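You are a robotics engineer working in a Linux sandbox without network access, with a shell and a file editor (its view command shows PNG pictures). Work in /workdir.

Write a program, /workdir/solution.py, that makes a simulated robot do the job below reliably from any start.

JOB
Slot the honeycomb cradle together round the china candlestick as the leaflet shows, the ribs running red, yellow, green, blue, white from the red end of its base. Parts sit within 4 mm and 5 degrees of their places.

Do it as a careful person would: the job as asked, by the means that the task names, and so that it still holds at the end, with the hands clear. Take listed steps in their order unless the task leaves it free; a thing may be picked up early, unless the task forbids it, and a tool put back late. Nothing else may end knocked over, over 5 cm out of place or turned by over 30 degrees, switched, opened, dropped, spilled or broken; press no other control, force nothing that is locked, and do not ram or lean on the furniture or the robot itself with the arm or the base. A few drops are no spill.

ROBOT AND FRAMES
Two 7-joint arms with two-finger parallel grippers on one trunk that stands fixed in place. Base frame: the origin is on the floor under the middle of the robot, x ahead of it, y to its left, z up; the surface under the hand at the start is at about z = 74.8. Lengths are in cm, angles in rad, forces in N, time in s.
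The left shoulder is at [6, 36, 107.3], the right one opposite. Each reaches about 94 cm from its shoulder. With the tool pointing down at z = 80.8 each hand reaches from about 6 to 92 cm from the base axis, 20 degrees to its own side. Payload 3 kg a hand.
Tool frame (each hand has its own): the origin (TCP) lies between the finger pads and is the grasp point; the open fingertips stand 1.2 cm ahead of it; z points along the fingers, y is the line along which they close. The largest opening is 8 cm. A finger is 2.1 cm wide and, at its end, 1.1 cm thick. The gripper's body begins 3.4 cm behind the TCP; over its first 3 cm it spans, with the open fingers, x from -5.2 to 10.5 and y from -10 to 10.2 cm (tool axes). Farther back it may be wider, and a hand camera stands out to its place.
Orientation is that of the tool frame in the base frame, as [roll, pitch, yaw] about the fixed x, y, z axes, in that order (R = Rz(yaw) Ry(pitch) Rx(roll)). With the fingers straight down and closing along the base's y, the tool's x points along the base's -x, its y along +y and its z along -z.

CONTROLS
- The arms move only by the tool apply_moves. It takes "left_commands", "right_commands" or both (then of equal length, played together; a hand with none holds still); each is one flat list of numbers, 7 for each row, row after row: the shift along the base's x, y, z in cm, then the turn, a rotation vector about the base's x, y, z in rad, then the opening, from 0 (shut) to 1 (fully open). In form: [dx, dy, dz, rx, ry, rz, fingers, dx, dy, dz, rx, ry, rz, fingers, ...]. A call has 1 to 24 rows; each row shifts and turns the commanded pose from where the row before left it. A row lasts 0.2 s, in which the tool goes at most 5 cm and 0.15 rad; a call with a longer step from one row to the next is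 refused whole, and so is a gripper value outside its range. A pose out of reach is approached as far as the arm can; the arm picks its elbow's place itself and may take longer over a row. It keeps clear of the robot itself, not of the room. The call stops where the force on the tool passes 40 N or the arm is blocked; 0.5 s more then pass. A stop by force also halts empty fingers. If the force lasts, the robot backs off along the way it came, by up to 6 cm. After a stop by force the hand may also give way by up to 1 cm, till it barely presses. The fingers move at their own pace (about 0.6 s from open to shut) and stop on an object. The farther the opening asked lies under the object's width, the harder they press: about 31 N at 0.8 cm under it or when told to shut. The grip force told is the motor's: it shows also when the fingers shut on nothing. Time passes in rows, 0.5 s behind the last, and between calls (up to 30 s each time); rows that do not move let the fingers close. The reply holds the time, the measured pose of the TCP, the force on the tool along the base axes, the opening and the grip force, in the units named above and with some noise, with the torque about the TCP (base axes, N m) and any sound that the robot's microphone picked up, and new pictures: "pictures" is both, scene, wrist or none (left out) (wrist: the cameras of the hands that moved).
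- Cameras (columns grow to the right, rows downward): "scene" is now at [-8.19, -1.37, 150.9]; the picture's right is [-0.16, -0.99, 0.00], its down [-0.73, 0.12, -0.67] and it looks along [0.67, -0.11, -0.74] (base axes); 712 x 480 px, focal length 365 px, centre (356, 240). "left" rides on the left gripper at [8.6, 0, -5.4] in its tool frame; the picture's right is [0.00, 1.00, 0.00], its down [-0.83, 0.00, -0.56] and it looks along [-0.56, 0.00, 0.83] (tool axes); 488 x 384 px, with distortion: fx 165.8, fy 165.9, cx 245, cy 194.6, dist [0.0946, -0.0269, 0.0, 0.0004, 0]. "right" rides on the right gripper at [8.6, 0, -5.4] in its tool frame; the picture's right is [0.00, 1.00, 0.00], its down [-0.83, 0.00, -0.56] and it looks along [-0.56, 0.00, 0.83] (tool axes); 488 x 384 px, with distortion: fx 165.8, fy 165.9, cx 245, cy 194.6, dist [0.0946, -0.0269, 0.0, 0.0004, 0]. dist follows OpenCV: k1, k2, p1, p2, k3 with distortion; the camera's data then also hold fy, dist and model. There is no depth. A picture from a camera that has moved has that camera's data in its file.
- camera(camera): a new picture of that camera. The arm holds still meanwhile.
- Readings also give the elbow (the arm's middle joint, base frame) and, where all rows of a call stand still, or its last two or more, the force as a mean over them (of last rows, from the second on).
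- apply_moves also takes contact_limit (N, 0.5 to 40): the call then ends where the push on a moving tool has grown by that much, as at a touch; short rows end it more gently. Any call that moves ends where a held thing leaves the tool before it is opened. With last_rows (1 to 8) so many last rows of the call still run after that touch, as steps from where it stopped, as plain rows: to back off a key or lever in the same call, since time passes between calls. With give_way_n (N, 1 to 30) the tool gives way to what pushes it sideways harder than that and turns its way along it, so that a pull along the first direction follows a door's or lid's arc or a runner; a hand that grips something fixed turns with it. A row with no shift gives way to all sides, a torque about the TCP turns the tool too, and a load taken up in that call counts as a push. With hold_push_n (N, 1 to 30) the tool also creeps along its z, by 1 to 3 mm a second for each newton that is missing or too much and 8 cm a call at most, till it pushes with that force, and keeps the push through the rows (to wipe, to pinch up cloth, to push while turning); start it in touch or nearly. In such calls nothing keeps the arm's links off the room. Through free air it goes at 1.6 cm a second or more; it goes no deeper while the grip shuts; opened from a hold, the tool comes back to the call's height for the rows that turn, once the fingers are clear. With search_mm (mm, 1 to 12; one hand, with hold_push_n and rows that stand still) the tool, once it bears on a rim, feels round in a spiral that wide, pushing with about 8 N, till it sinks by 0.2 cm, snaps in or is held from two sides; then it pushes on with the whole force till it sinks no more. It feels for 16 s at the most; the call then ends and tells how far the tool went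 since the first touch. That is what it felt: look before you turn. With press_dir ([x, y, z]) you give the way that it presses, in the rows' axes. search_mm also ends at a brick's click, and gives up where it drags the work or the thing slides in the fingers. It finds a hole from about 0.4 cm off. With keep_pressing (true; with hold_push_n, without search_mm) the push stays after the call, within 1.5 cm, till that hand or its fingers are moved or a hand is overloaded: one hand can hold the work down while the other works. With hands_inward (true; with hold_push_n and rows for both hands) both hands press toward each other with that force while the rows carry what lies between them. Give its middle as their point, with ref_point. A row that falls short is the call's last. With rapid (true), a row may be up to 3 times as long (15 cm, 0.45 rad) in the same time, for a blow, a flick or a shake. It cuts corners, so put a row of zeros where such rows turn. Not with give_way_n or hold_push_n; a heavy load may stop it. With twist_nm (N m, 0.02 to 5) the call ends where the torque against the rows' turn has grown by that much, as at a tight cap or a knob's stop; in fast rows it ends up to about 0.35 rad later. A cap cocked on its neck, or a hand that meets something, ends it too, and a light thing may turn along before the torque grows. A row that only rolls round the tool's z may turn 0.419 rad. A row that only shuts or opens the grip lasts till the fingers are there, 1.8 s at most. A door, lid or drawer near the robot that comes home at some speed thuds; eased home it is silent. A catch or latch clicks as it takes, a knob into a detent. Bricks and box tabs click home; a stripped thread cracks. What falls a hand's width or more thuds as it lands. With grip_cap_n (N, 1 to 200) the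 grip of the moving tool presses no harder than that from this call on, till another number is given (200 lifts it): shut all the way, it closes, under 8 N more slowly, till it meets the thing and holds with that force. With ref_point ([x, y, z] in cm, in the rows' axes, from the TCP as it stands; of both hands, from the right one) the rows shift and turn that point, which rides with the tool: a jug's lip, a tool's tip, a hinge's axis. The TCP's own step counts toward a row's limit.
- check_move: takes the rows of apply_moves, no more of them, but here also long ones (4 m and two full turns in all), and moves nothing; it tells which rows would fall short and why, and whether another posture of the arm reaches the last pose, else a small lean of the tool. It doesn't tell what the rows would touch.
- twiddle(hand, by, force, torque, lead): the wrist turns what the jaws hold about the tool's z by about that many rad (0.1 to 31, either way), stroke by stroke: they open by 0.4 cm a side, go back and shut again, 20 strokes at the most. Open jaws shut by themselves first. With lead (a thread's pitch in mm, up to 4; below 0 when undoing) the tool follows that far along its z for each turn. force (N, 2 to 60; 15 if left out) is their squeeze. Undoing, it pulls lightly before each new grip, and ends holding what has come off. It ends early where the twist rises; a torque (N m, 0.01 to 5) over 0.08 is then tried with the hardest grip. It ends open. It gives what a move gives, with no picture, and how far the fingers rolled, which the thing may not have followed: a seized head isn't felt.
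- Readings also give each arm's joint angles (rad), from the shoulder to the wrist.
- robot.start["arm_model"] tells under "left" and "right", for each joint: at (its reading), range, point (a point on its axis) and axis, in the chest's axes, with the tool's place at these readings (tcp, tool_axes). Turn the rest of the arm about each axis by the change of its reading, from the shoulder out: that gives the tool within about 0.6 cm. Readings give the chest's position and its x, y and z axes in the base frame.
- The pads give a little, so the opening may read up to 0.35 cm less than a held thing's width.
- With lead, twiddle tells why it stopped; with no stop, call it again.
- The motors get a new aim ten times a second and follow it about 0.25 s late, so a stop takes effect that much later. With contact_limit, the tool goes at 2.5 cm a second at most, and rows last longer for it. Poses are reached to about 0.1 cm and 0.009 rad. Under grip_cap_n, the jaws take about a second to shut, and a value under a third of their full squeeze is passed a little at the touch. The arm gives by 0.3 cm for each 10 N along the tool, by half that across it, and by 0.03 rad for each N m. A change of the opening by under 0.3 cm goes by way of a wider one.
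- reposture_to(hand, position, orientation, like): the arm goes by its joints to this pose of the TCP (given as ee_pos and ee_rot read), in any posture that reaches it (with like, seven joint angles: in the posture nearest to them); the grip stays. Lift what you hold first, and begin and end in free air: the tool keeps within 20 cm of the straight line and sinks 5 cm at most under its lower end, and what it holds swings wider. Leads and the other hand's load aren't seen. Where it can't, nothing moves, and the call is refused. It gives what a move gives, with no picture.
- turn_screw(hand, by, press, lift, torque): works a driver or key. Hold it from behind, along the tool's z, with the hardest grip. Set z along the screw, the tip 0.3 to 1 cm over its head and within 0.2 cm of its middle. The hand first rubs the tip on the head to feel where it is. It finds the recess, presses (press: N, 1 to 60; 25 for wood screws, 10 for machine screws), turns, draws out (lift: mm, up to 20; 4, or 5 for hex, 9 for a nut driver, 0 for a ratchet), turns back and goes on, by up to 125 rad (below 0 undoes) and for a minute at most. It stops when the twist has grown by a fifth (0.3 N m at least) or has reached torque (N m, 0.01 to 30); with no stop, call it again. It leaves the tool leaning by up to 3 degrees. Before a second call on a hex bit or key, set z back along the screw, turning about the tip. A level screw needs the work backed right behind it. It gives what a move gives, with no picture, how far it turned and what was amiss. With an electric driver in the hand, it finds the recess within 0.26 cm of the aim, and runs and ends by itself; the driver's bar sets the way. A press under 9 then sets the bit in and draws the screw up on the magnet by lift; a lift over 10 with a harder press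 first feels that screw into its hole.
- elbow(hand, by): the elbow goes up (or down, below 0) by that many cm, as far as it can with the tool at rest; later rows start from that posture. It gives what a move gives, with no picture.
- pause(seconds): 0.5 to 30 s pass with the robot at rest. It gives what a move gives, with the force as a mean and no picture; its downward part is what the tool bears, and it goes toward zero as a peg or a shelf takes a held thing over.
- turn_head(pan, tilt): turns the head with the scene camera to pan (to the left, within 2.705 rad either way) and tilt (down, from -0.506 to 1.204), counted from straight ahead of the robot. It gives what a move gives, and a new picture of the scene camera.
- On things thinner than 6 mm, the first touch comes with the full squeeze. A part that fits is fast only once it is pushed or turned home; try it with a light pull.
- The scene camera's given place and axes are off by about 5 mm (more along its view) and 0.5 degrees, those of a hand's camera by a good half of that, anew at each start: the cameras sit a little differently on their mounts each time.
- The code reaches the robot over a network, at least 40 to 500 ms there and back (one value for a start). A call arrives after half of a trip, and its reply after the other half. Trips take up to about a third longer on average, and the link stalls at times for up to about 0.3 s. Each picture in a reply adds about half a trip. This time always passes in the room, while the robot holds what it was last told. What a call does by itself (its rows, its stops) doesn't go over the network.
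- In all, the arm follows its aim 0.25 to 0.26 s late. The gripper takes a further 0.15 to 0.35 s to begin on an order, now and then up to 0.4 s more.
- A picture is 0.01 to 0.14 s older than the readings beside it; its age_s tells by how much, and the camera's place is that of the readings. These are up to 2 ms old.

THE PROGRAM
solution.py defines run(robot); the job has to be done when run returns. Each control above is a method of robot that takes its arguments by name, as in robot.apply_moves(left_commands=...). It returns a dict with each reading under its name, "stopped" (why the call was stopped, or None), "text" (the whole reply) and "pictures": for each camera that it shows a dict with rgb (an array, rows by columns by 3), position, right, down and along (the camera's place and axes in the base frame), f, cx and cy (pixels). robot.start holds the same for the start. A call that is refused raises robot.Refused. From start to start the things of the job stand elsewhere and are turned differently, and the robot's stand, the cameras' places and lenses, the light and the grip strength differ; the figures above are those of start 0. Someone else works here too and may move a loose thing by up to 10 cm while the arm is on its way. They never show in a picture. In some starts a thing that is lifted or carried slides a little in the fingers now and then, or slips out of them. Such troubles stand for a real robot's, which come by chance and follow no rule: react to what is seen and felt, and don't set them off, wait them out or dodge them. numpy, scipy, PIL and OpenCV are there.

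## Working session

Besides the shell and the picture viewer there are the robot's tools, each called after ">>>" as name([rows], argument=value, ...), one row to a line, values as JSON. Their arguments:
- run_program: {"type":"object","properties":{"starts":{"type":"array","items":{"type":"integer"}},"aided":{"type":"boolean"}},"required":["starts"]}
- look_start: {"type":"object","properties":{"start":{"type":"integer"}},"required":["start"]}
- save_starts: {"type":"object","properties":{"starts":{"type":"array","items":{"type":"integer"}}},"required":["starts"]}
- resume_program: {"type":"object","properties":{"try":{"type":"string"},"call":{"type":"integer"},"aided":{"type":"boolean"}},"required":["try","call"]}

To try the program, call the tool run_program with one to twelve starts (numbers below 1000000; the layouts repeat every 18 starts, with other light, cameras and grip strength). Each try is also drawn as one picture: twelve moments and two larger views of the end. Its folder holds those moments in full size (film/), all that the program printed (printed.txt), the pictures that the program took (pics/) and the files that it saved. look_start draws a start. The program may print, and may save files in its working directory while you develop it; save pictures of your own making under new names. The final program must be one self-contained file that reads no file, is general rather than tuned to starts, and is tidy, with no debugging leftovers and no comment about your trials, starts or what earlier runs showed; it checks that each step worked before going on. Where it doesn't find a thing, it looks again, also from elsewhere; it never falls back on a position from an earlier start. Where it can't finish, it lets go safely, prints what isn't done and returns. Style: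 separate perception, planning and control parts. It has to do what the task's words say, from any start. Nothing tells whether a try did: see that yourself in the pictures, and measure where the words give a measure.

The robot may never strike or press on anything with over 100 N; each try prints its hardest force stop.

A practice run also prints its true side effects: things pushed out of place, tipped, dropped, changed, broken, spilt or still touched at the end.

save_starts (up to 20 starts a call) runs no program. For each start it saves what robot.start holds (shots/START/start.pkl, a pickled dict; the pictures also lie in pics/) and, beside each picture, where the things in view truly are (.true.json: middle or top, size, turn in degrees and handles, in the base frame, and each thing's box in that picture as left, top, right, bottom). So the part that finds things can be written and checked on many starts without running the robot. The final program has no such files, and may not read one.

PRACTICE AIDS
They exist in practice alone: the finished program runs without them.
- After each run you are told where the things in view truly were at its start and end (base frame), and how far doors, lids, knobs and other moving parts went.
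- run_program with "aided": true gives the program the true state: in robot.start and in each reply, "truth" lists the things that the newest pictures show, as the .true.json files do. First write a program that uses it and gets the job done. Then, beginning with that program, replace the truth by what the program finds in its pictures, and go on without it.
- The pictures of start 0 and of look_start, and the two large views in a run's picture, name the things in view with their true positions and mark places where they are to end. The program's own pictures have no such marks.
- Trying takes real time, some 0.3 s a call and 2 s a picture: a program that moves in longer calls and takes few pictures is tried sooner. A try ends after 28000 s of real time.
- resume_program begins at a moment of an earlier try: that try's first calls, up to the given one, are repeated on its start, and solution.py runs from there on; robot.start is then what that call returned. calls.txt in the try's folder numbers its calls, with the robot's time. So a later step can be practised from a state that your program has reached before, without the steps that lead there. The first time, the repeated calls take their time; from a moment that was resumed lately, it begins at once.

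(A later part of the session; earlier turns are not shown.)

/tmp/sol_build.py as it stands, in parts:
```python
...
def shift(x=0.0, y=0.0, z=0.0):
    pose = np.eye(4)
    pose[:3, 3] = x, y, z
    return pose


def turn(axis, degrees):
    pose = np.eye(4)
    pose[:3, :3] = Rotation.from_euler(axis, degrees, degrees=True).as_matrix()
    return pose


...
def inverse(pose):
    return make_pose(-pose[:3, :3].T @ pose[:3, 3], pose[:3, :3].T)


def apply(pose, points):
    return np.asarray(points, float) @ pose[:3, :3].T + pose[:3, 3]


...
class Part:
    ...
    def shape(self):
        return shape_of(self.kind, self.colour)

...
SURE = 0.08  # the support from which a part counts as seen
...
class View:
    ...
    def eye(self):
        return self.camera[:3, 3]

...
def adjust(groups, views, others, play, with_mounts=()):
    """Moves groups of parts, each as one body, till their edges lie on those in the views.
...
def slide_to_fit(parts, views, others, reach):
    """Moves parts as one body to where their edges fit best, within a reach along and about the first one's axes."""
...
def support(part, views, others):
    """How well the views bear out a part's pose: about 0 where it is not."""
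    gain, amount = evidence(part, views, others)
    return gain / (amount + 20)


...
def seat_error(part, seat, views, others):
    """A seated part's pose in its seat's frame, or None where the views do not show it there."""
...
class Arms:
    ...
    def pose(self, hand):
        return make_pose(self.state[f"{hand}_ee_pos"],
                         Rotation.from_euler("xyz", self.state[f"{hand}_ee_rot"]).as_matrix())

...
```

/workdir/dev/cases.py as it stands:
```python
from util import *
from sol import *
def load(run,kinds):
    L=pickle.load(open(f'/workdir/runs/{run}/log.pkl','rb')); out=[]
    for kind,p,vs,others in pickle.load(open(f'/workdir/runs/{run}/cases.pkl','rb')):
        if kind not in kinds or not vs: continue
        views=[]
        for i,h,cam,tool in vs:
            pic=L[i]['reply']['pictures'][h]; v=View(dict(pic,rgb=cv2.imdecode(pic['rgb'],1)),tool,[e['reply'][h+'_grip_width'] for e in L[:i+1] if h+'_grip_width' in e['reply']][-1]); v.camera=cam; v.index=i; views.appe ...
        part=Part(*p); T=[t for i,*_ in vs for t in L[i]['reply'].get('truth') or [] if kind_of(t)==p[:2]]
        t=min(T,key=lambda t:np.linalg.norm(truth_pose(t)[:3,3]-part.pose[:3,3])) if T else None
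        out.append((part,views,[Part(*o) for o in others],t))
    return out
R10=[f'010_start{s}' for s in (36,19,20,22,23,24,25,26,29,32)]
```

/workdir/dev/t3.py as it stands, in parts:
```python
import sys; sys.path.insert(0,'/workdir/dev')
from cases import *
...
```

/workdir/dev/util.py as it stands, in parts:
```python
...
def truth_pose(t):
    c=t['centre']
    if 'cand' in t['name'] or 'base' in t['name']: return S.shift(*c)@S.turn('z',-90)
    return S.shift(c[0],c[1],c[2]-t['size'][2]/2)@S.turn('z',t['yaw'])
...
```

View /workdir/v/a.png

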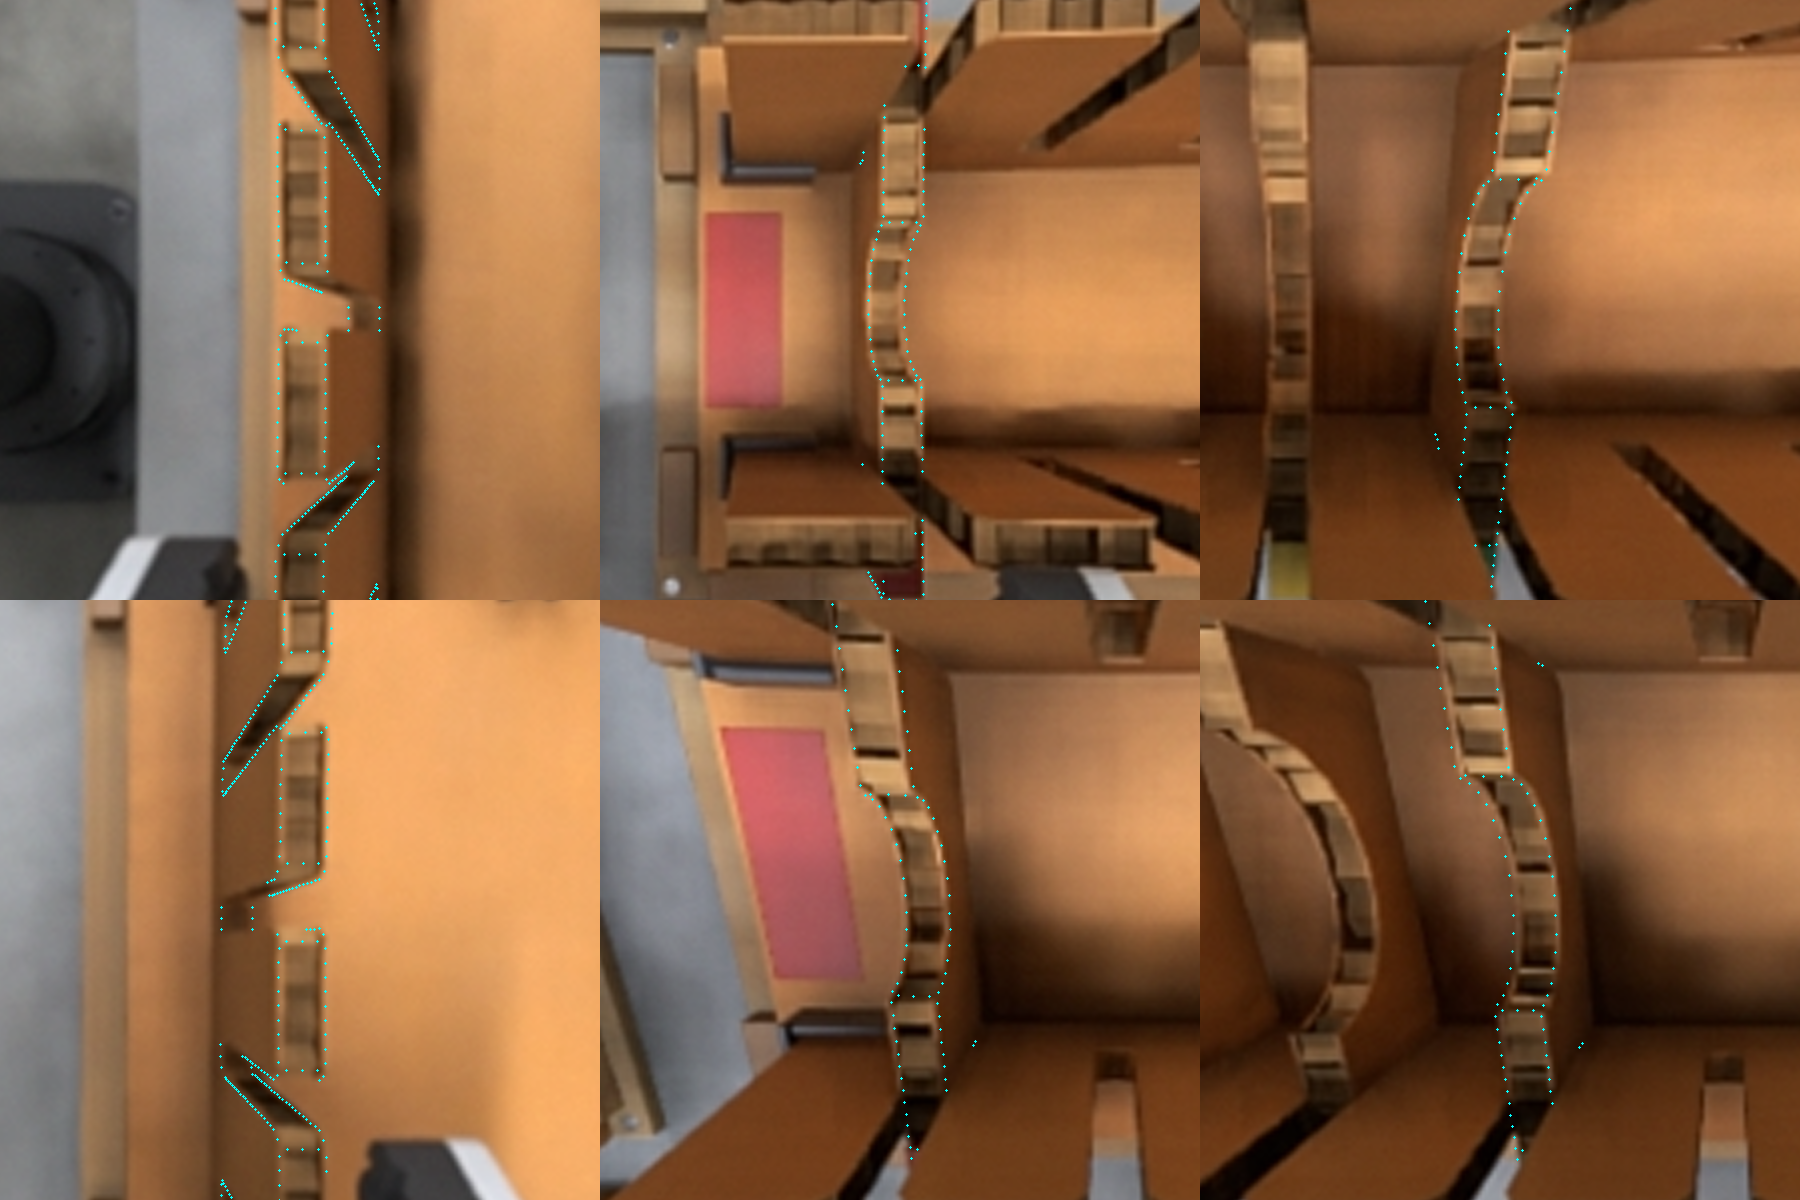

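```bash
cd /workdir; cat > dev/t_seat.py <<'E'
import sys,time; sys.path.insert(0,'/workdir/dev')
from cases import *
import collections
def A(part,seat,views,others): return seat_error(part,seat,views,others)
def B(part,seat,views,others):
    best=None
    for k,slide in enumerate((False,True)):
        trial=replace(part,pose=seat)
        if slide: slide_to_fit([trial], views, others, (0.8, 0.3, 0.8, 0.0, 0.04, 0.0))
        adjust([[trial]], views, others, (0.4, 0.4, 0.4, 0.01, 0.015, 0.02))
        s=support(trial,views,others)*(1 if slide else 1.08)
        if best is None or s>best[0]: best=s,trial
    return inverse(seat)@best[1].pose if best[0]>SURE else None
out=collections.defaultdict(list)
for run in R10:
    for part,views,others,t in load(run,['seat']):
        true=truth_pose(t)
        if (true[:3,0]@part.pose[:3,0])<0: true=true@turn('z',180)
        half=part.shape.bounds[1,0]
        for name,D in (('0',np.eye(4)),('z.5',shift(z=.5)),('end.9',shift(z=.45)@turn('y',-np.degrees(.45/half))),('z1.6',shift(z=1.6))):
            seat=true@inverse(D)
            for f in (A,B):
                e=f(part,seat,views,others)
                P=np.array([(-half,0,0),(0,0,0),(half,0,0)])
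                out[part.kind,name,f.__name__].append(np.full(5,np.nan) if e is None else np.r_[(apply(e,P)-P)[:,2].max(),e[2,3],e[0,3],e[1,3],0])
for k in sorted(out):
    a=np.array(out[k]); ok=~np.isnan(a[:,0])
    print(k,len(a),'none',(~ok).sum(),*(f'{n} {np.percentile(a[ok,i],[0,50,100])}' for i,n in enumerate(('zmax','zmid','x','y')) if ok.any()))
E
time python3 dev/t_seat.py
```

```text
('lower', '0', 'A') 40 none 0 zmax [-0.33 -0.08  0.14] zmid [-0.34 -0.18  0.03] x [-0.2   0.03  0.22] y [-0.08 -0.02  0.07]
('lower', '0', 'B') 40 none 0 zmax [-0.26 -0.06  0.04] zmid [-0.34 -0.07  0.03] x [-0.09  0.02  0.12] y [-0.08 -0.01  0.06]
('lower', 'end.9', 'A') 40 none 0 zmax [0.32 0.66 0.85] zmid [0.07 0.3  0.49] x [-0.24 -0.02  0.07] y [-0.08 -0.02  0.07]
('lower', 'end.9', 'B') 40 none 0 zmax [0.06 0.61 0.81] zmid [0.03 0.29 0.49] x [-0.24 -0.04  0.06] y [-0.08 -0.02  0.07]
('lower', 'z.5', 'A') 40 none 0 zmax [0.28 0.45 0.66] zmid [0.15 0.32 0.53] x [-0.16  0.08  0.25] y [-0.09 -0.01  0.07]
('lower', 'z.5', 'B') 40 none 0 zmax [0.08 0.26 0.64] zmid [0.06 0.25 0.5 ] x [-0.11  0.02  0.22] y [-0.09 -0.01  0.07]
('lower', 'z1.6', 'A') 40 none 4 zmax [-0.92  1.2   1.56] zmid [-0.93  1.05  1.28] x [-0.59  0.01  0.45] y [-0.4   0.01  0.4 ]
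('lower', 'z1.6', 'B') 40 none 4 zmax [-0.92  1.18  1.57] zmid [-0.93  1.05  1.27] x [-0.62  0.01  0.44] y [-0.4   0.01  0.4 ]
('rail', '0', 'A') 14 none 0 zmax [-0.28 -0.17  0.12] zmid [-0.34 -0.19  0.08] x [-0.22 -0.06  0.06] y [-0.08  0.03  0.07]
('rail', '0', 'B') 14 none 0 zmax [-0.3  -0.14  0.08] zmid [-0.35 -0.15  0.02] x [-0.2  -0.01  0.13] y [-0.07  0.    0.06]
('rail', 'end.9', 'A') 14 none 0 zmax [0.5  0.72 1.05] zmid [0.11 0.24 0.48] x [-0.21 -0.02  0.09] y [-0.07  0.03  0.07]
('rail', 'end.9', 'B') 14 none 0 zmax [0.51 0.71 1.02] zmid [0.11 0.24 0.5 ] x [-0.19  0.    0.09] y [-0.09  0.03  0.07]
('rail', 'z.5', 'A') 14 none 0 zmax [0.21 0.35 0.62] zmid [0.15 0.29 0.51] x [-0.22  0.01  0.12] y [-0.1   0.03  0.07]
('rail', 'z.5', 'B') 14 none 0 zmax [0.2  0.34 0.57] zmid [0.14 0.29 0.51] x [-0.2   0.02  0.12] y [-0.1   0.02  0.07]
('rail', 'z1.6', 'A') 14 none 0 zmax [-0.57 -0.27  1.5 ] zmid [-0.57 -0.29  1.03] x [-0.9  -0.32  0.95] y [-0.33 -0.23  0.3 ]
('rail', 'z1.6', 'B') 14 none 0 zmax [-0.57 -0.28  1.5 ] zmid [-0.57 -0.29  1.04] x [-0.9  -0.3   0.95] y [-0.33 -0.23  0.31]
('stick', '0', 'A') 20 none 0 zmax [0.11 0.4  0.52] zmid [0.01 0.24 0.39] x [-0.08  0.15  0.26] y [-0.09  0.    0.05]
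('stick', '0', 'B') 20 none 0 zmax [0.06 0.2  0.4 ] zmid [0.01 0.17 0.35] x [-0.06  0.16  0.23] y [-0.04  0.    0.04]
('stick', 'end.9', 'A') 20 none 0 zmax [0.73 1.26 1.4 ] zmid [0.45 0.69 0.85] x [-0.08  0.18  0.28] y [-0.07  0.    0.05]
('stick', 'end.9', 'B') 20 none 0 zmax [0.31 1.15 1.37] zmid [0.3  0.64 0.85] x [-0.04  0.21  0.29] y [-0.07  0.03  0.07]
('stick', 'z.5', 'A') 20 none 0 zmax [0.69 0.88 1.05] zmid [0.63 0.73 0.89] x [-0.08  0.15  0.27] y [-0.07  0.    0.04]
('stick', 'z.5', 'B') 20 none 0 zmax [0.26 0.73 1.05] zmid [0.22 0.69 0.88] x [-0.08  0.17  0.28] y [-0.04  0.01  0.07]
('stick', 'z1.6', 'A') 20 none 8 zmax [1.44 1.64 1.89] zmid [0.86 1.01 1.27] x [-0.09 -0.04  0.94] y [-0.07  0.07  0.12]
('stick', 'z1.6', 'B') 20 none 7 zmax [1.44 1.6  1.81] zmid [0.98 1.07 1.26] x [-0.12 -0.05  0.94] y [-0.08  0.06  0.12]
('upper', '0', 'A') 35 none 0 zmax [-0.27 -0.11  0.13] zmid [-0.29 -0.13  0.1 ] x [-0.09  0.01  0.08] y [-0.06  0.    0.1 ]
('upper', '0', 'B') 35 none 0 zmax [-0.27 -0.05  0.07] zmid [-0.27 -0.05  0.06] x [-0.1   0.02  0.07] y [-0.05  0.    0.06]
('upper', 'end.9', 'A') 35 none 0 zmax [0.48 0.71 0.94] zmid [0.16 0.33 0.57] x [-0.14 -0.01  0.05] y [-0.07  0.    0.1 ]
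('upper', 'end.9', 'B') 35 none 0 zmax [0.47 0.63 0.89] zmid [0.16 0.32 0.56] x [-0.16 -0.04  0.03] y [-0.07  0.01  0.1 ]
('upper', 'z.5', 'A') 35 none 0 zmax [0.24 0.4  0.66] zmid [0.21 0.37 0.62] x [-0.15  0.01  0.08] y [-0.06  0.    0.1 ]
('upper', 'z.5', 'B') 35 none 0 zmax [0.2  0.29 0.65] zmid [0.19 0.28 0.62] x [-0.1   0.01  0.08] y [-0.06  0.01  0.1 ]
('upper', 'z1.6', 'A') 35 none 3 zmax [-0.49 -0.23  1.4 ] zmid [-0.5  -0.29  1.26] x [-0.49  0.31  0.82] y [-0.36 -0.27  0.35]
('upper', 'z1.6', 'B') 35 none 4 zmax [-0.49 -0.21  1.42] zmid [-0.5  -0.31  1.26] x [-0.51  0.35  0.83] y [-0.37 -0.27  0.34]
('wall', '0', 'A') 19 none 0 zmax [-0.28 -0.18 -0.07] zmid [-0.29 -0.22 -0.11] x [-0.06  0.04  0.15] y [-0.07 -0.02  0.03]
('wall', '0', 'B') 19 none 0 zmax [-0.25 -0.18 -0.07] zmid [-0.27 -0.2  -0.11] x [-0.04  0.04  0.11] y [-0.06 -0.02  0.02]
('wall', 'end.9', 'A') 19 none 0 zmax [0.57 0.72 0.84] zmid [0.16 0.23 0.34] x [-0.04  0.05  0.15] y [-0.07 -0.02  0.03]
('wall', 'end.9', 'B') 19 none 0 zmax [0.46 0.72 0.85] zmid [0.13 0.23 0.35] x [-0.06  0.04  0.15] y [-0.06 -0.02  0.03]
('wall', 'z.5', 'A') 19 none 0 zmax [0.2  0.32 0.43] zmid [0.2  0.28 0.39] x [-0.05  0.04  0.14] y [-0.06 -0.02  0.03]
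('wall', 'z.5', 'B') 19 none 0 zmax [0.19 0.3  0.43] zmid [0.18 0.29 0.39] x [-0.07  0.03  0.15] y [-0.06 -0.02  0.03]
('wall', 'z1.6', 'A') 19 none 0 zmax [0.84 1.11 1.48] zmid [0.82 1.06 1.14] x [-0.17 -0.03  0.11] y [-0.04  0.01  0.08]
('wall', 'z1.6', 'B') 19 none 0 zmax [0.84 1.11 1.5 ] zmid [0.82 1.04 1.11] x [-0.21 -0.05  0.13] y [-0.04  0.01  0.08]
real	2m44.027s
user	4m40.247s
sys	0m0.535s
```

```bash
cd /workdir; grep -h REPOS runs/010_*/dev.txt | wc -l; grep -h REFUS runs/010_*/dev.txt | head -3; grep -h "^   check" runs/010_*/dev.txt | sed 's/.*(row [0-9]*: //; s/;.*//' | sort | uniq -c; grep -h " park " runs/010_*/dev.txt | sed 's/.* \([lr]\) park.*q \[\(.*\)\].*/\1 \2/' | sort | uniq | awk '{print}' | shuf -n 40 --random-source=/bin/ls | sort; grep -h "still" runs/010_*/dev.txt | sort | uniq -c | head -8;  grep -h "settle" runs/010_*/dev.txt | sort | uniq -c | head -8; grep -h "prepared" runs/010_*/dev.txt | grep '!!!' | head -20; grep -h "survey.*!!!" runs/010_*/dev.txt; grep -h "survey base" runs/010_*/dev.txt
```

```text
1
     11 joint 5, 6 at its end (1 is at the shoulder)
    360 the arm would meet the other arm
l  0.  -0.8 -0.1  2.5 -0.1  1.4 -0.1
l  0.1 -0.8 -0.1  2.5 -0.1  1.4 -0. 
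l  0.2 -0.   0.1  1.9  0.   1.3  0.3
l  0.2 -0.8 -0.2  2.5 -0.2  1.4  0. 
l  0.2 -0.8 -0.3  2.5 -0.2  1.4  0.1
l  1.3  0.7 -0.8  1.7 -2.8 -0.6  0.4
l -0.  -0.8 -0.2  2.5 -0.1  1.4 -0.1
l -0.1 -0.8 -0.   2.5 -0.   1.4 -0.1
l -0.2 -0.8  0.   2.5  0.   1.4 -0.1
l -0.2 -0.8  0.   2.5  0.   1.4 -0.2
l -0.2 -0.8  0.1  2.5  0.   1.4 -0.2
l -0.2 -0.8  0.1  2.5  0.1  1.4 -0.2
l -0.3 -0.8  0.1  2.5  0.1  1.4 -0.2
l -0.3 -0.8  0.5  2.4  0.3  1.4 -0. 
l -0.5 -0.8  0.2  2.5  0.1  1.4 -0.4
l -0.5 -0.8  0.2  2.5  0.2  1.4 -0.3
l -0.5 -0.8  0.3  2.5  0.2  1.4 -0.3
l -0.6 -0.8  0.3  2.5  0.2  1.5 -0.4
l -0.6 -0.9  0.3  2.5  0.3  1.5 -0.4
l -0.9 -0.9  0.5  2.5  0.3  1.5 -0.6
l -0.9 -1.   0.6  2.5  0.4  1.5 -0.6
l -1.  -1.   0.6  2.5  0.5  1.6 -0.7
l -1.1 -1.   0.6  2.5  0.4  1.5 -0.7
l -1.1 -1.   0.6  2.5  0.5  1.6 -0.7
l -1.1 -1.   0.6  2.5  0.5  1.6 -0.8
l -1.1 -1.1  0.6  2.5  0.5  1.6 -0.7
l -2.3  1.1  2.5  2.5 -0.6  1.6  0.5
l -2.3  1.1  2.5  2.5 -0.6  1.7  0.5
l -2.4  1.1  2.5  2.5 -0.6  1.6  0.3
l -2.4  1.1  2.5  2.5 -0.6  1.6  0.4
l -2.4  1.1  2.5  2.5 -0.6  1.7  0.4
r -0.3 -0.8  0.1  2.5  0.   1.4 -0.3
r -0.4 -0.7  0.1  2.5  0.   1.4 -0.4
r -0.5 -0.7 -0.   2.4 -0.   1.4 -0.5
r -0.6 -0.6  0.   2.4  0.   1.4 -0.6
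r -0.6 -0.6 -0.   2.4 -0.   1.4 -0.6
r -0.6 -0.8  0.2  2.5  0.2  1.4 -0.4
r -0.6 -0.8  0.3  2.5  0.2  1.4 -0.4
r -2.5  1.   2.4  2.4 -0.7  1.6  0.1
r -2.5  1.1  2.3  2.3 -0.7  1.7  0.1
      1    still 0.02
      1    still 0.03
      1    still 0.05
      1    still 0.06
      1    still 0.07
      2    still 0.08
      3    still 0.09
      4    still 0.1
      1    settle 0.02
      3    settle 0.06
      2    settle 0.07
      3    settle 0.12
      2    settle 0.13
      2    settle 0.14
      6    settle 0.15
     10    settle 0.16
   prepared top rail true off [0.05 0.05 0.3 ] yaw -90.0 90.0 tilt 0 !!!
   prepared top rail true off [-0.08  0.2   0.22] yaw 90.0 90.0 tilt 0 !!!
   prepared side wall true off [0.87 0.02 0.05] yaw -90.0 89.9 tilt 12 !!!
   prepared side wall true off [0.87 0.01 0.08] yaw -90.0 89.9 tilt 12 !!!
   prepared side wall true off [0.91 0.01 0.08] yaw -90.0 90.0 tilt 12 !!!
   prepared side wall true off [ 0.85 -0.01  0.07] yaw -90.0 90.2 tilt 12 !!!
   prepared side wall true off [ 0.85 -0.03  0.08] yaw -90.0 90.1 tilt 12 !!!
   prepared side wall true off [ 0.88 -0.03  0.1 ] yaw -90.0 90.1 tilt 12 !!!
   survey base true off [-0.02 -0.05 -0.02] yaw -90.0 -90.0 tilt 0 
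   survey base true off [-0.02 -0.05 -0.07] yaw -90.0 -89.9 tilt 0 
   survey base true off [-0.01 -0.05 -0.08] yaw -90.0 -90.0 tilt 0 
   survey base true off [-0.03 -0.05  0.01] yaw -90.0 -90.0 tilt 0 
   survey base true off [-0.02 -0.01  0.02] yaw -90.0 -90.0 tilt 0 
   survey base true off [-0.04 -0.06 -0.  ] yaw -90.0 -90.0 tilt 0 
   survey base true off [-0.02 -0.02 -0.03] yaw -90.0 -90.0 tilt 0 
   survey base true off [-0.02 -0.02  0.01] yaw -90.0 -90.0 tilt 0 
   survey base true off [-0.03 -0.05 -0.01] yaw -90.0 -90.0 tilt 0 
   survey base true off [-0.03 -0.04 -0.08] yaw -90.0 -90.0 tilt 0 
```

```bash
cd /workdir; ls; wc -l src/*.py; cat src/a_head.py src/b_kit.py
```

```text
dev
pics
runs
shots
solution.py
src
start0
v
  110 src/a_head.py
  218 src/b_kit.py
  476 src/c_perception.py
  278 src/d_plan.py
   99 src/e_control.py
  309 src/f_job.py
 1490 total
"""Slot the honeycomb cradle together round the china candlestick.

Lengths are in cm and angles in degrees unless a name says otherwise.  A pose is a 4 x 4 matrix in the
robot's base frame.  The file has five sections: geometry, the kit, perception, planning and control,
followed by the job that ties them together.
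"""
import itertools
from dataclasses import dataclass, field, replace
from functools import cache

import cv2
import numpy as np
from scipy import ndimage
from scipy.interpolate import PchipInterpolator
from scipy.optimize import least_squares
from scipy.spatial.transform import Rotation

HANDS = ("left", "right")
SIDE = {"left": 1, "right": -1}
OTHER = {"left": "right", "right": "left"}


class GiveUp(Exception):
    """The job cannot be carried on."""


# ======================================================================================================
# Geometry
# ======================================================================================================

def shift(x=0.0, y=0.0, z=0.0):
    pose = np.eye(4)
    pose[:3, 3] = x, y, z
    return pose


def turn(axis, degrees):
    pose = np.eye(4)
    pose[:3, :3] = Rotation.from_euler(axis, degrees, degrees=True).as_matrix()
    return pose


def make_pose(position, rotation):
    pose = shift(*position)
    pose[:3, :3] = rotation
    return pose


def inverse(pose):
    return make_pose(-pose[:3, :3].T @ pose[:3, 3], pose[:3, :3].T)


def apply(pose, points):
    return np.asarray(points, float) @ pose[:3, :3].T + pose[:3, 3]


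def raised(pose, height):
    return shift(z=height) @ pose


def rotvec(rotation):
    return Rotation.from_matrix(rotation).as_rotvec()


def matrix(vector):
    return Rotation.from_rotvec(vector).as_matrix()


def unit(vectors):
    return vectors / np.maximum(np.linalg.norm(vectors, axis=-1, keepdims=True), 1e-9)


def heading(vector):
    return np.degrees(np.arctan2(vector[1], vector[0]))


def levelled(pose):
    return shift(*pose[:3, 3]) @ turn("z", heading(pose[:3, 0]))


DOWN = turn("y", 180)  # fingers straight down, closing along y, the camera on the robot's side


def boxes(pose, spans):
    """Boxes given as (x0, x1, y0, y1, z0, z1) in a frame, as rows of centre, half sizes and axes."""
    spans = np.reshape(np.asarray(spans, float), (-1, 3, 2))
    axes = np.tile(pose[:3, :3].T.ravel(), (len(spans), 1))
    return np.hstack([apply(pose, spans.mean(2)), np.diff(spans)[..., 0] / 2, axes])


def gap(first, second, far=3.0):
    """The least clearance between two sets of boxes, below zero where they overlap, at most far."""
    if not len(first) or not len(second):
        return far
    bounds = [np.einsum("ni,nij->nj", b[:, 3:6], np.abs(b[:, 6:]).reshape(-1, 3, 3)) for b in (first, second)]
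    apart = np.abs(first[:, None, :3] - second[:, :3]) - bounds[0][:, None] - bounds[1]
    i, j = np.nonzero(apart.max(2) < far)
    if not len(i):
        return far
    a, b = first[i], second[j]
    axes_a, axes_b = a[:, 6:].reshape(-1, 3, 3), b[:, 6:].reshape(-1, 3, 3)
    crossed = unit(np.cross(axes_a[:, :, None], axes_b[:, None]).reshape(-1, 9, 3))
    normals = np.concatenate([axes_a, axes_b, crossed], 1)
    clear = np.abs(normals @ (a[:, :3] - b[:, :3])[..., None])
    for box, axes in ((a, axes_a), (b, axes_b)):
        clear -= np.abs(normals @ axes.transpose(0, 2, 1)) @ box[:, 3:6, None]
    clear[np.linalg.norm(normals, axis=2) < 0.5] = -np.inf
    return min(far, clear.max(1).min())


# ======================================================================================================
# The kit: shapes of the parts and their places in the cradle
# ======================================================================================================
# The cradle's frame lies in the middle of the base's top, x from the red end to the white end, z up.
# A board's frame lies in the middle of its lower edge, x along it, y across it, z up.
# The candlestick's frame lies in the middle of its axis, x from the foot to the socket.

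COLOURS = ("red", "yellow", "green", "blue", "white")
STATIONS = (-9.0, -4.5, 0.0, 4.5, 9.0)
BOARD = {"wall": (13.3, 9.2), "lower": (7.5, 5.0), "upper": (7.5, 5.2), "rail": (11.2, 3.6)}  # half length, height
WORK_AREA = 25, 95, -50, 50  # from and to along x and along y
BASE_LEVEL = 76.3  # about how high the base's top lies
BENCH_LEVEL, RACK_LEVEL, REST_LEVEL = -2.3, -1.5, 2.0  # from there: the bench, the racks' floors, the candlestick's axis
LEAFLET = 42.0, 27.0  # the board's width and height
STICK_PROFILE = np.array([
    (-11.5, 2.0), (-11.2, 2.08), (-10.3, 1.65), (-9.0, 1.9), (-7.0, 2.5), (-4.8, 2.9), (-2.0, 2.5), (0.0, 2.05),
    (2.0, 1.5), (4.0, 1.13), (6.0, 0.92), (8.3, 0.8), (9.5, 0.9), (10.5, 1.45), (11.5, 1.55)])
BOWS = dict(zip(COLOURS, (2.0, 2.95, 2.3, 1.35, 0.9)))  # radii of the ribs' cut-outs
TAPE = 5.85, 2.4  # where a rib's tapes begin, counted from its middle, and how far down they reach


def outline(kind, colour):
    """The corners of a board's face."""
    half, height = BOARD[kind]

    def notches(places, depth):
        return [(place + x, z) for place in places for x, z in
                ((-0.85, 0), (-0.55, 0.3), (-0.55, depth), (0.55, depth), (0.55, 0.3), (0.85, 0))]

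    bow = [(-BOWS.get(colour, 0) * np.cos(a), BOWS.get(colour, 0) * np.sin(a)) for a in np.linspace(0, np.pi, 9)]
    bottom, top = {"wall": ([], notches(STATIONS, 7.2)), "lower": (notches((-5, 5), 2.0), bow),
                   "upper": (bow, notches((-2.8, 2.8), 0.9)), "rail": (notches(STATIONS, 1.3), [])}[kind]
    return np.array([(-half, 0), *bottom, (half, 0), (half, height), *[(-x, height - z) for x, z in top],
                     (-half, height)])


class Shape:
    """The edges of a thing, as points with directions, and the room that it fills."""

    def __init__(self, lines, bounds):
        self.bounds, points, directions = np.array(bounds, float), [], []
        for a, b in ((np.array(a, float), np.array(b, float)) for line in lines for a, b in zip(line, line[1:])):
            count = int(np.linalg.norm(b - a) / 0.3)
            points += [a + (k + 0.5) / count * (b - a) for k in range(count)]
            directions += [unit(b - a)] * count
        self.points, self.directions = np.array(points), np.array(directions)

    def edges(self, eye):
        """Points on the edges, each with the way across the edge as seen from the eye."""
        across = np.cross(self.directions, unit(self.points - eye))
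        plain = np.linalg.norm(across, axis=1) > 0.25
        return self.points[plain], unit(across[plain])

    def contains(self, points):
        return np.ones(points.shape[:-1], bool)

    def hides(self, points, eye):
        """Which of the points lie behind the thing."""
        ways = np.where(np.abs(eye - points) < 1e-6, 1e-6, eye - points)
        cuts = (self.bounds[:, None] + [[[0.02]], [[-0.02]]] - points) / ways
        enter, leave = np.maximum(cuts.min(0).max(1), 0), np.minimum(cuts.max(0).min(1), 1)
        hidden = leave > enter
        if hidden.any():
            steps = enter[hidden, None] + (leave - enter)[hidden, None] * np.arange(14) / 13
            hidden[hidden] = self.contains(points[hidden, None] + steps[..., None] * ways[hidden, None]).any(1)
        return hidden


class BoardShape(Shape):
    def __init__(self, kind, colour):
        half, height = BOARD[kind]
        corners = outline(kind, colour)
        lines = [[(x, y, z) for x, z in (*corners, corners[0])] for y in (-0.5, 0.5)]
        lines += [[(x, -0.5, z), (x, 0.5, z)] for x, z in corners if z in (0, height)]
        for end in (-1, 1) if colour else ():
            inner, low = end * TAPE[0], height - TAPE[1]
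            lines.append([(inner, -0.5, height), (inner, -0.5, low), (end * half, -0.5, low), (end * half, 0.5, low),
                          (inner, 0.5, low), (inner, 0.5, height), (inner, -0.5, height)])
        super().__init__(lines, [(-half, -0.5, 0), (half, 0.5, height)])
        above_rack = self.points[:, 2] > 1.2
        self.points, self.directions = self.points[above_rack], self.directions[above_rack]
        face = np.zeros((int(height * 50) + 1, int(half * 100) + 1), np.uint8)
        cv2.fillPoly(face, [np.int32((corners + (half, 0)) * 50)], 1)
        self.face = cv2.erode(face, np.ones((5, 5), np.uint8)) > 0

    def contains(self, points):
        cells = ((points - self.bounds[0]) * 50).astype(int)
        return self.face[cells[..., 2], cells[..., 0]]


class StickShape(Shape):
    def __init__(self):
        self.radius = PchipInterpolator(*STICK_PROFILE.T)
        rings = [[(x, r * np.cos(a), r * np.sin(a)) for a in np.linspace(0, 2 * np.pi, 21)]
                 for x, r in STICK_PROFILE[[0, -1]]]
        super().__init__(rings, [(-11.5, -3, -3), (11.5, 3, 3)])

    def edges(self, eye):
        x = np.tile(np.arange(-11.3, 11.4, 0.2), 2)
        radius, slope = self.radius(x), self.radius(x, 1)
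        cosine = (radius + slope * (eye[0] - x)) / np.hypot(*eye[1:])
        angle = np.arctan2(eye[2], eye[1]) + np.repeat((1, -1), len(x) // 2) * np.arccos(np.clip(cosine, -1, 1))
        points = np.column_stack([x, radius * np.cos(angle), radius * np.sin(angle)])[np.abs(cosine) < 1]
        across = unit(np.column_stack([-slope, np.cos(angle), np.sin(angle)]))[np.abs(cosine) < 1]
        return (np.vstack(both) for both in zip(super().edges(eye), (points, across)))

    def contains(self, points):
        return np.hypot(points[..., 1], points[..., 2]) < np.interp(points[..., 0], *STICK_PROFILE.T) - 0.12


def base_shape():
    def rectangle(x0, x1, y0, y1, z):
        return [(x0, y0, z), (x1, y0, z), (x1, y1, z), (x0, y1, z), (x0, y0, z)]

    lines = [rectangle(-14.5, 14.5, -8.5, 8.5, 0), rectangle(-14.25, -11.75, -3.2, 3.2, 0)]
    return Shape(lines, [(-14.5, -8.5, -1.5), (14.5, 8.5, 0)])


@cache
def shape_of(kind, colour):
    return {"base": base_shape, "stick": StickShape}[kind]() if kind not in BOARD else BoardShape(kind, colour)


@dataclass(eq=False)
class Part:
    kind: str
    colour: str = ""
    pose: np.ndarray = None
    seated: bool = False

    @property
    def name(self):
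        names = {"wall": "side wall", "lower": "lower rib", "upper": "upper rib", "rail": "top rail",
                 "stick": "candlestick", "base": "base"}
        return f"{self.colour} {names[self.kind]}".strip()

    @property
    def shape(self):
        return shape_of(self.kind, self.colour)

    @property
    def top(self):
        return apply(self.pose, (0, 0, self.shape.bounds[1, 2]))

    @property
    def width(self):
        """How far apart the fingers stand when they hold it."""
        return 4.3 if self.kind == "stick" else 1.0

    def solid(self, pose=None):
        """Boxes that enclose the part."""
        pose = self.pose if pose is None else pose
        if self.kind == "stick":
            return boxes(pose, [(a, b, -r, r, -r, r) for a, b, r in
                                ((-11.5, -8.5, 2.1), (-8.5, -1.0, 2.9), (-1.0, 3.0, 2.3), (3.0, 11.5, 1.55))])
        if self.kind == "base":
            return boxes(pose, [(-16.5, 16.5, -10.5, 10.5, BENCH_LEVEL, 0), (10.8, 13.8, -6, 6, 0, 1.5),
                                (-13.8, -10.8, -6, 6, 0, 1.5)])
        return boxes(pose, self.shape.bounds.T)


def seats(kind, colour=""):
    """The places of this kind of part in the cradle's frame."""
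    if kind == "wall":
        return [shift(y=5.0), shift(y=-5.0)]
    if kind == "rail":
        return [shift(y=2.8, z=8.0), shift(y=-2.8, z=8.0)]
    if kind == "stick":
        return [shift(z=5.0)]
    return [shift(STATIONS[COLOURS.index(colour)], 0, 5.0 if kind == "upper" else 0.0) @ turn("z", 90)]


def sits_within(part, error, tolerance):
    """Whether a part with this pose in its seat's frame is near enough to it, in its middle and at both ends."""
    points = part.shape.bounds.mean(0) + np.outer((0, -1, 1), (part.shape.bounds[1, 0], 0, 0))
    moves = np.maximum(apply(error, points) - points, (-np.inf, -np.inf, 0.0))  # nothing sinks into its seat
    middle, *ends = np.linalg.norm(moves, axis=1)
    return middle < tolerance and max(ends) < 0.6


class Bench:
    """What is known of the work place."""

    def __init__(self, base):
        self.base, self.fixtures = base, []
        self.parts = [Part("wall"), Part("wall"), *(Part("lower", colour) for colour in COLOURS), Part("stick"),
                      *(Part("upper", colour) for colour in COLOURS), Part("rail"), Part("rail")]

    @property
    def cradle(self):
        return self.base.pose

    @property
    def level(self):
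        return self.cradle[2, 3]

    @property
    def area(self):
        """The bench's top, from and to along x and along y."""
        return (*self.cradle[0, 3] + (-17, 44), *self.cradle[1, 3] + (-46, 46))

    def spot(self, ahead, left, up):
        """A point counted from the base's middle, along the robot's axes."""
        return self.cradle[:3, 3] + (ahead, left, up)

    def placed(self, without=None):
        """The things whose places are known."""
        return [part for part in (self.base, *self.parts) if part is not without and part.pose is not None]

    def blanket(self, height):
        """A box over the whole bench, for what may stand there unknown."""
        return boxes(shift(z=self.level), (*self.area, BENCH_LEVEL, height))

    def obstacles(self, without=None):
        """Boxes of all that stands on the bench.  The space beside the bench's rear part counts as taken."""
        room = boxes(shift(*self.cradle[:3, 3]), [
            (-16, 60, -43, 43, -8, BENCH_LEVEL), (2, 60, 44, 90, -8, 70), (2, 60, -90, -50, -8, 70)])
        return np.vstack([room, *self.fixtures, *(part.solid() for part in self.placed(without))])
```

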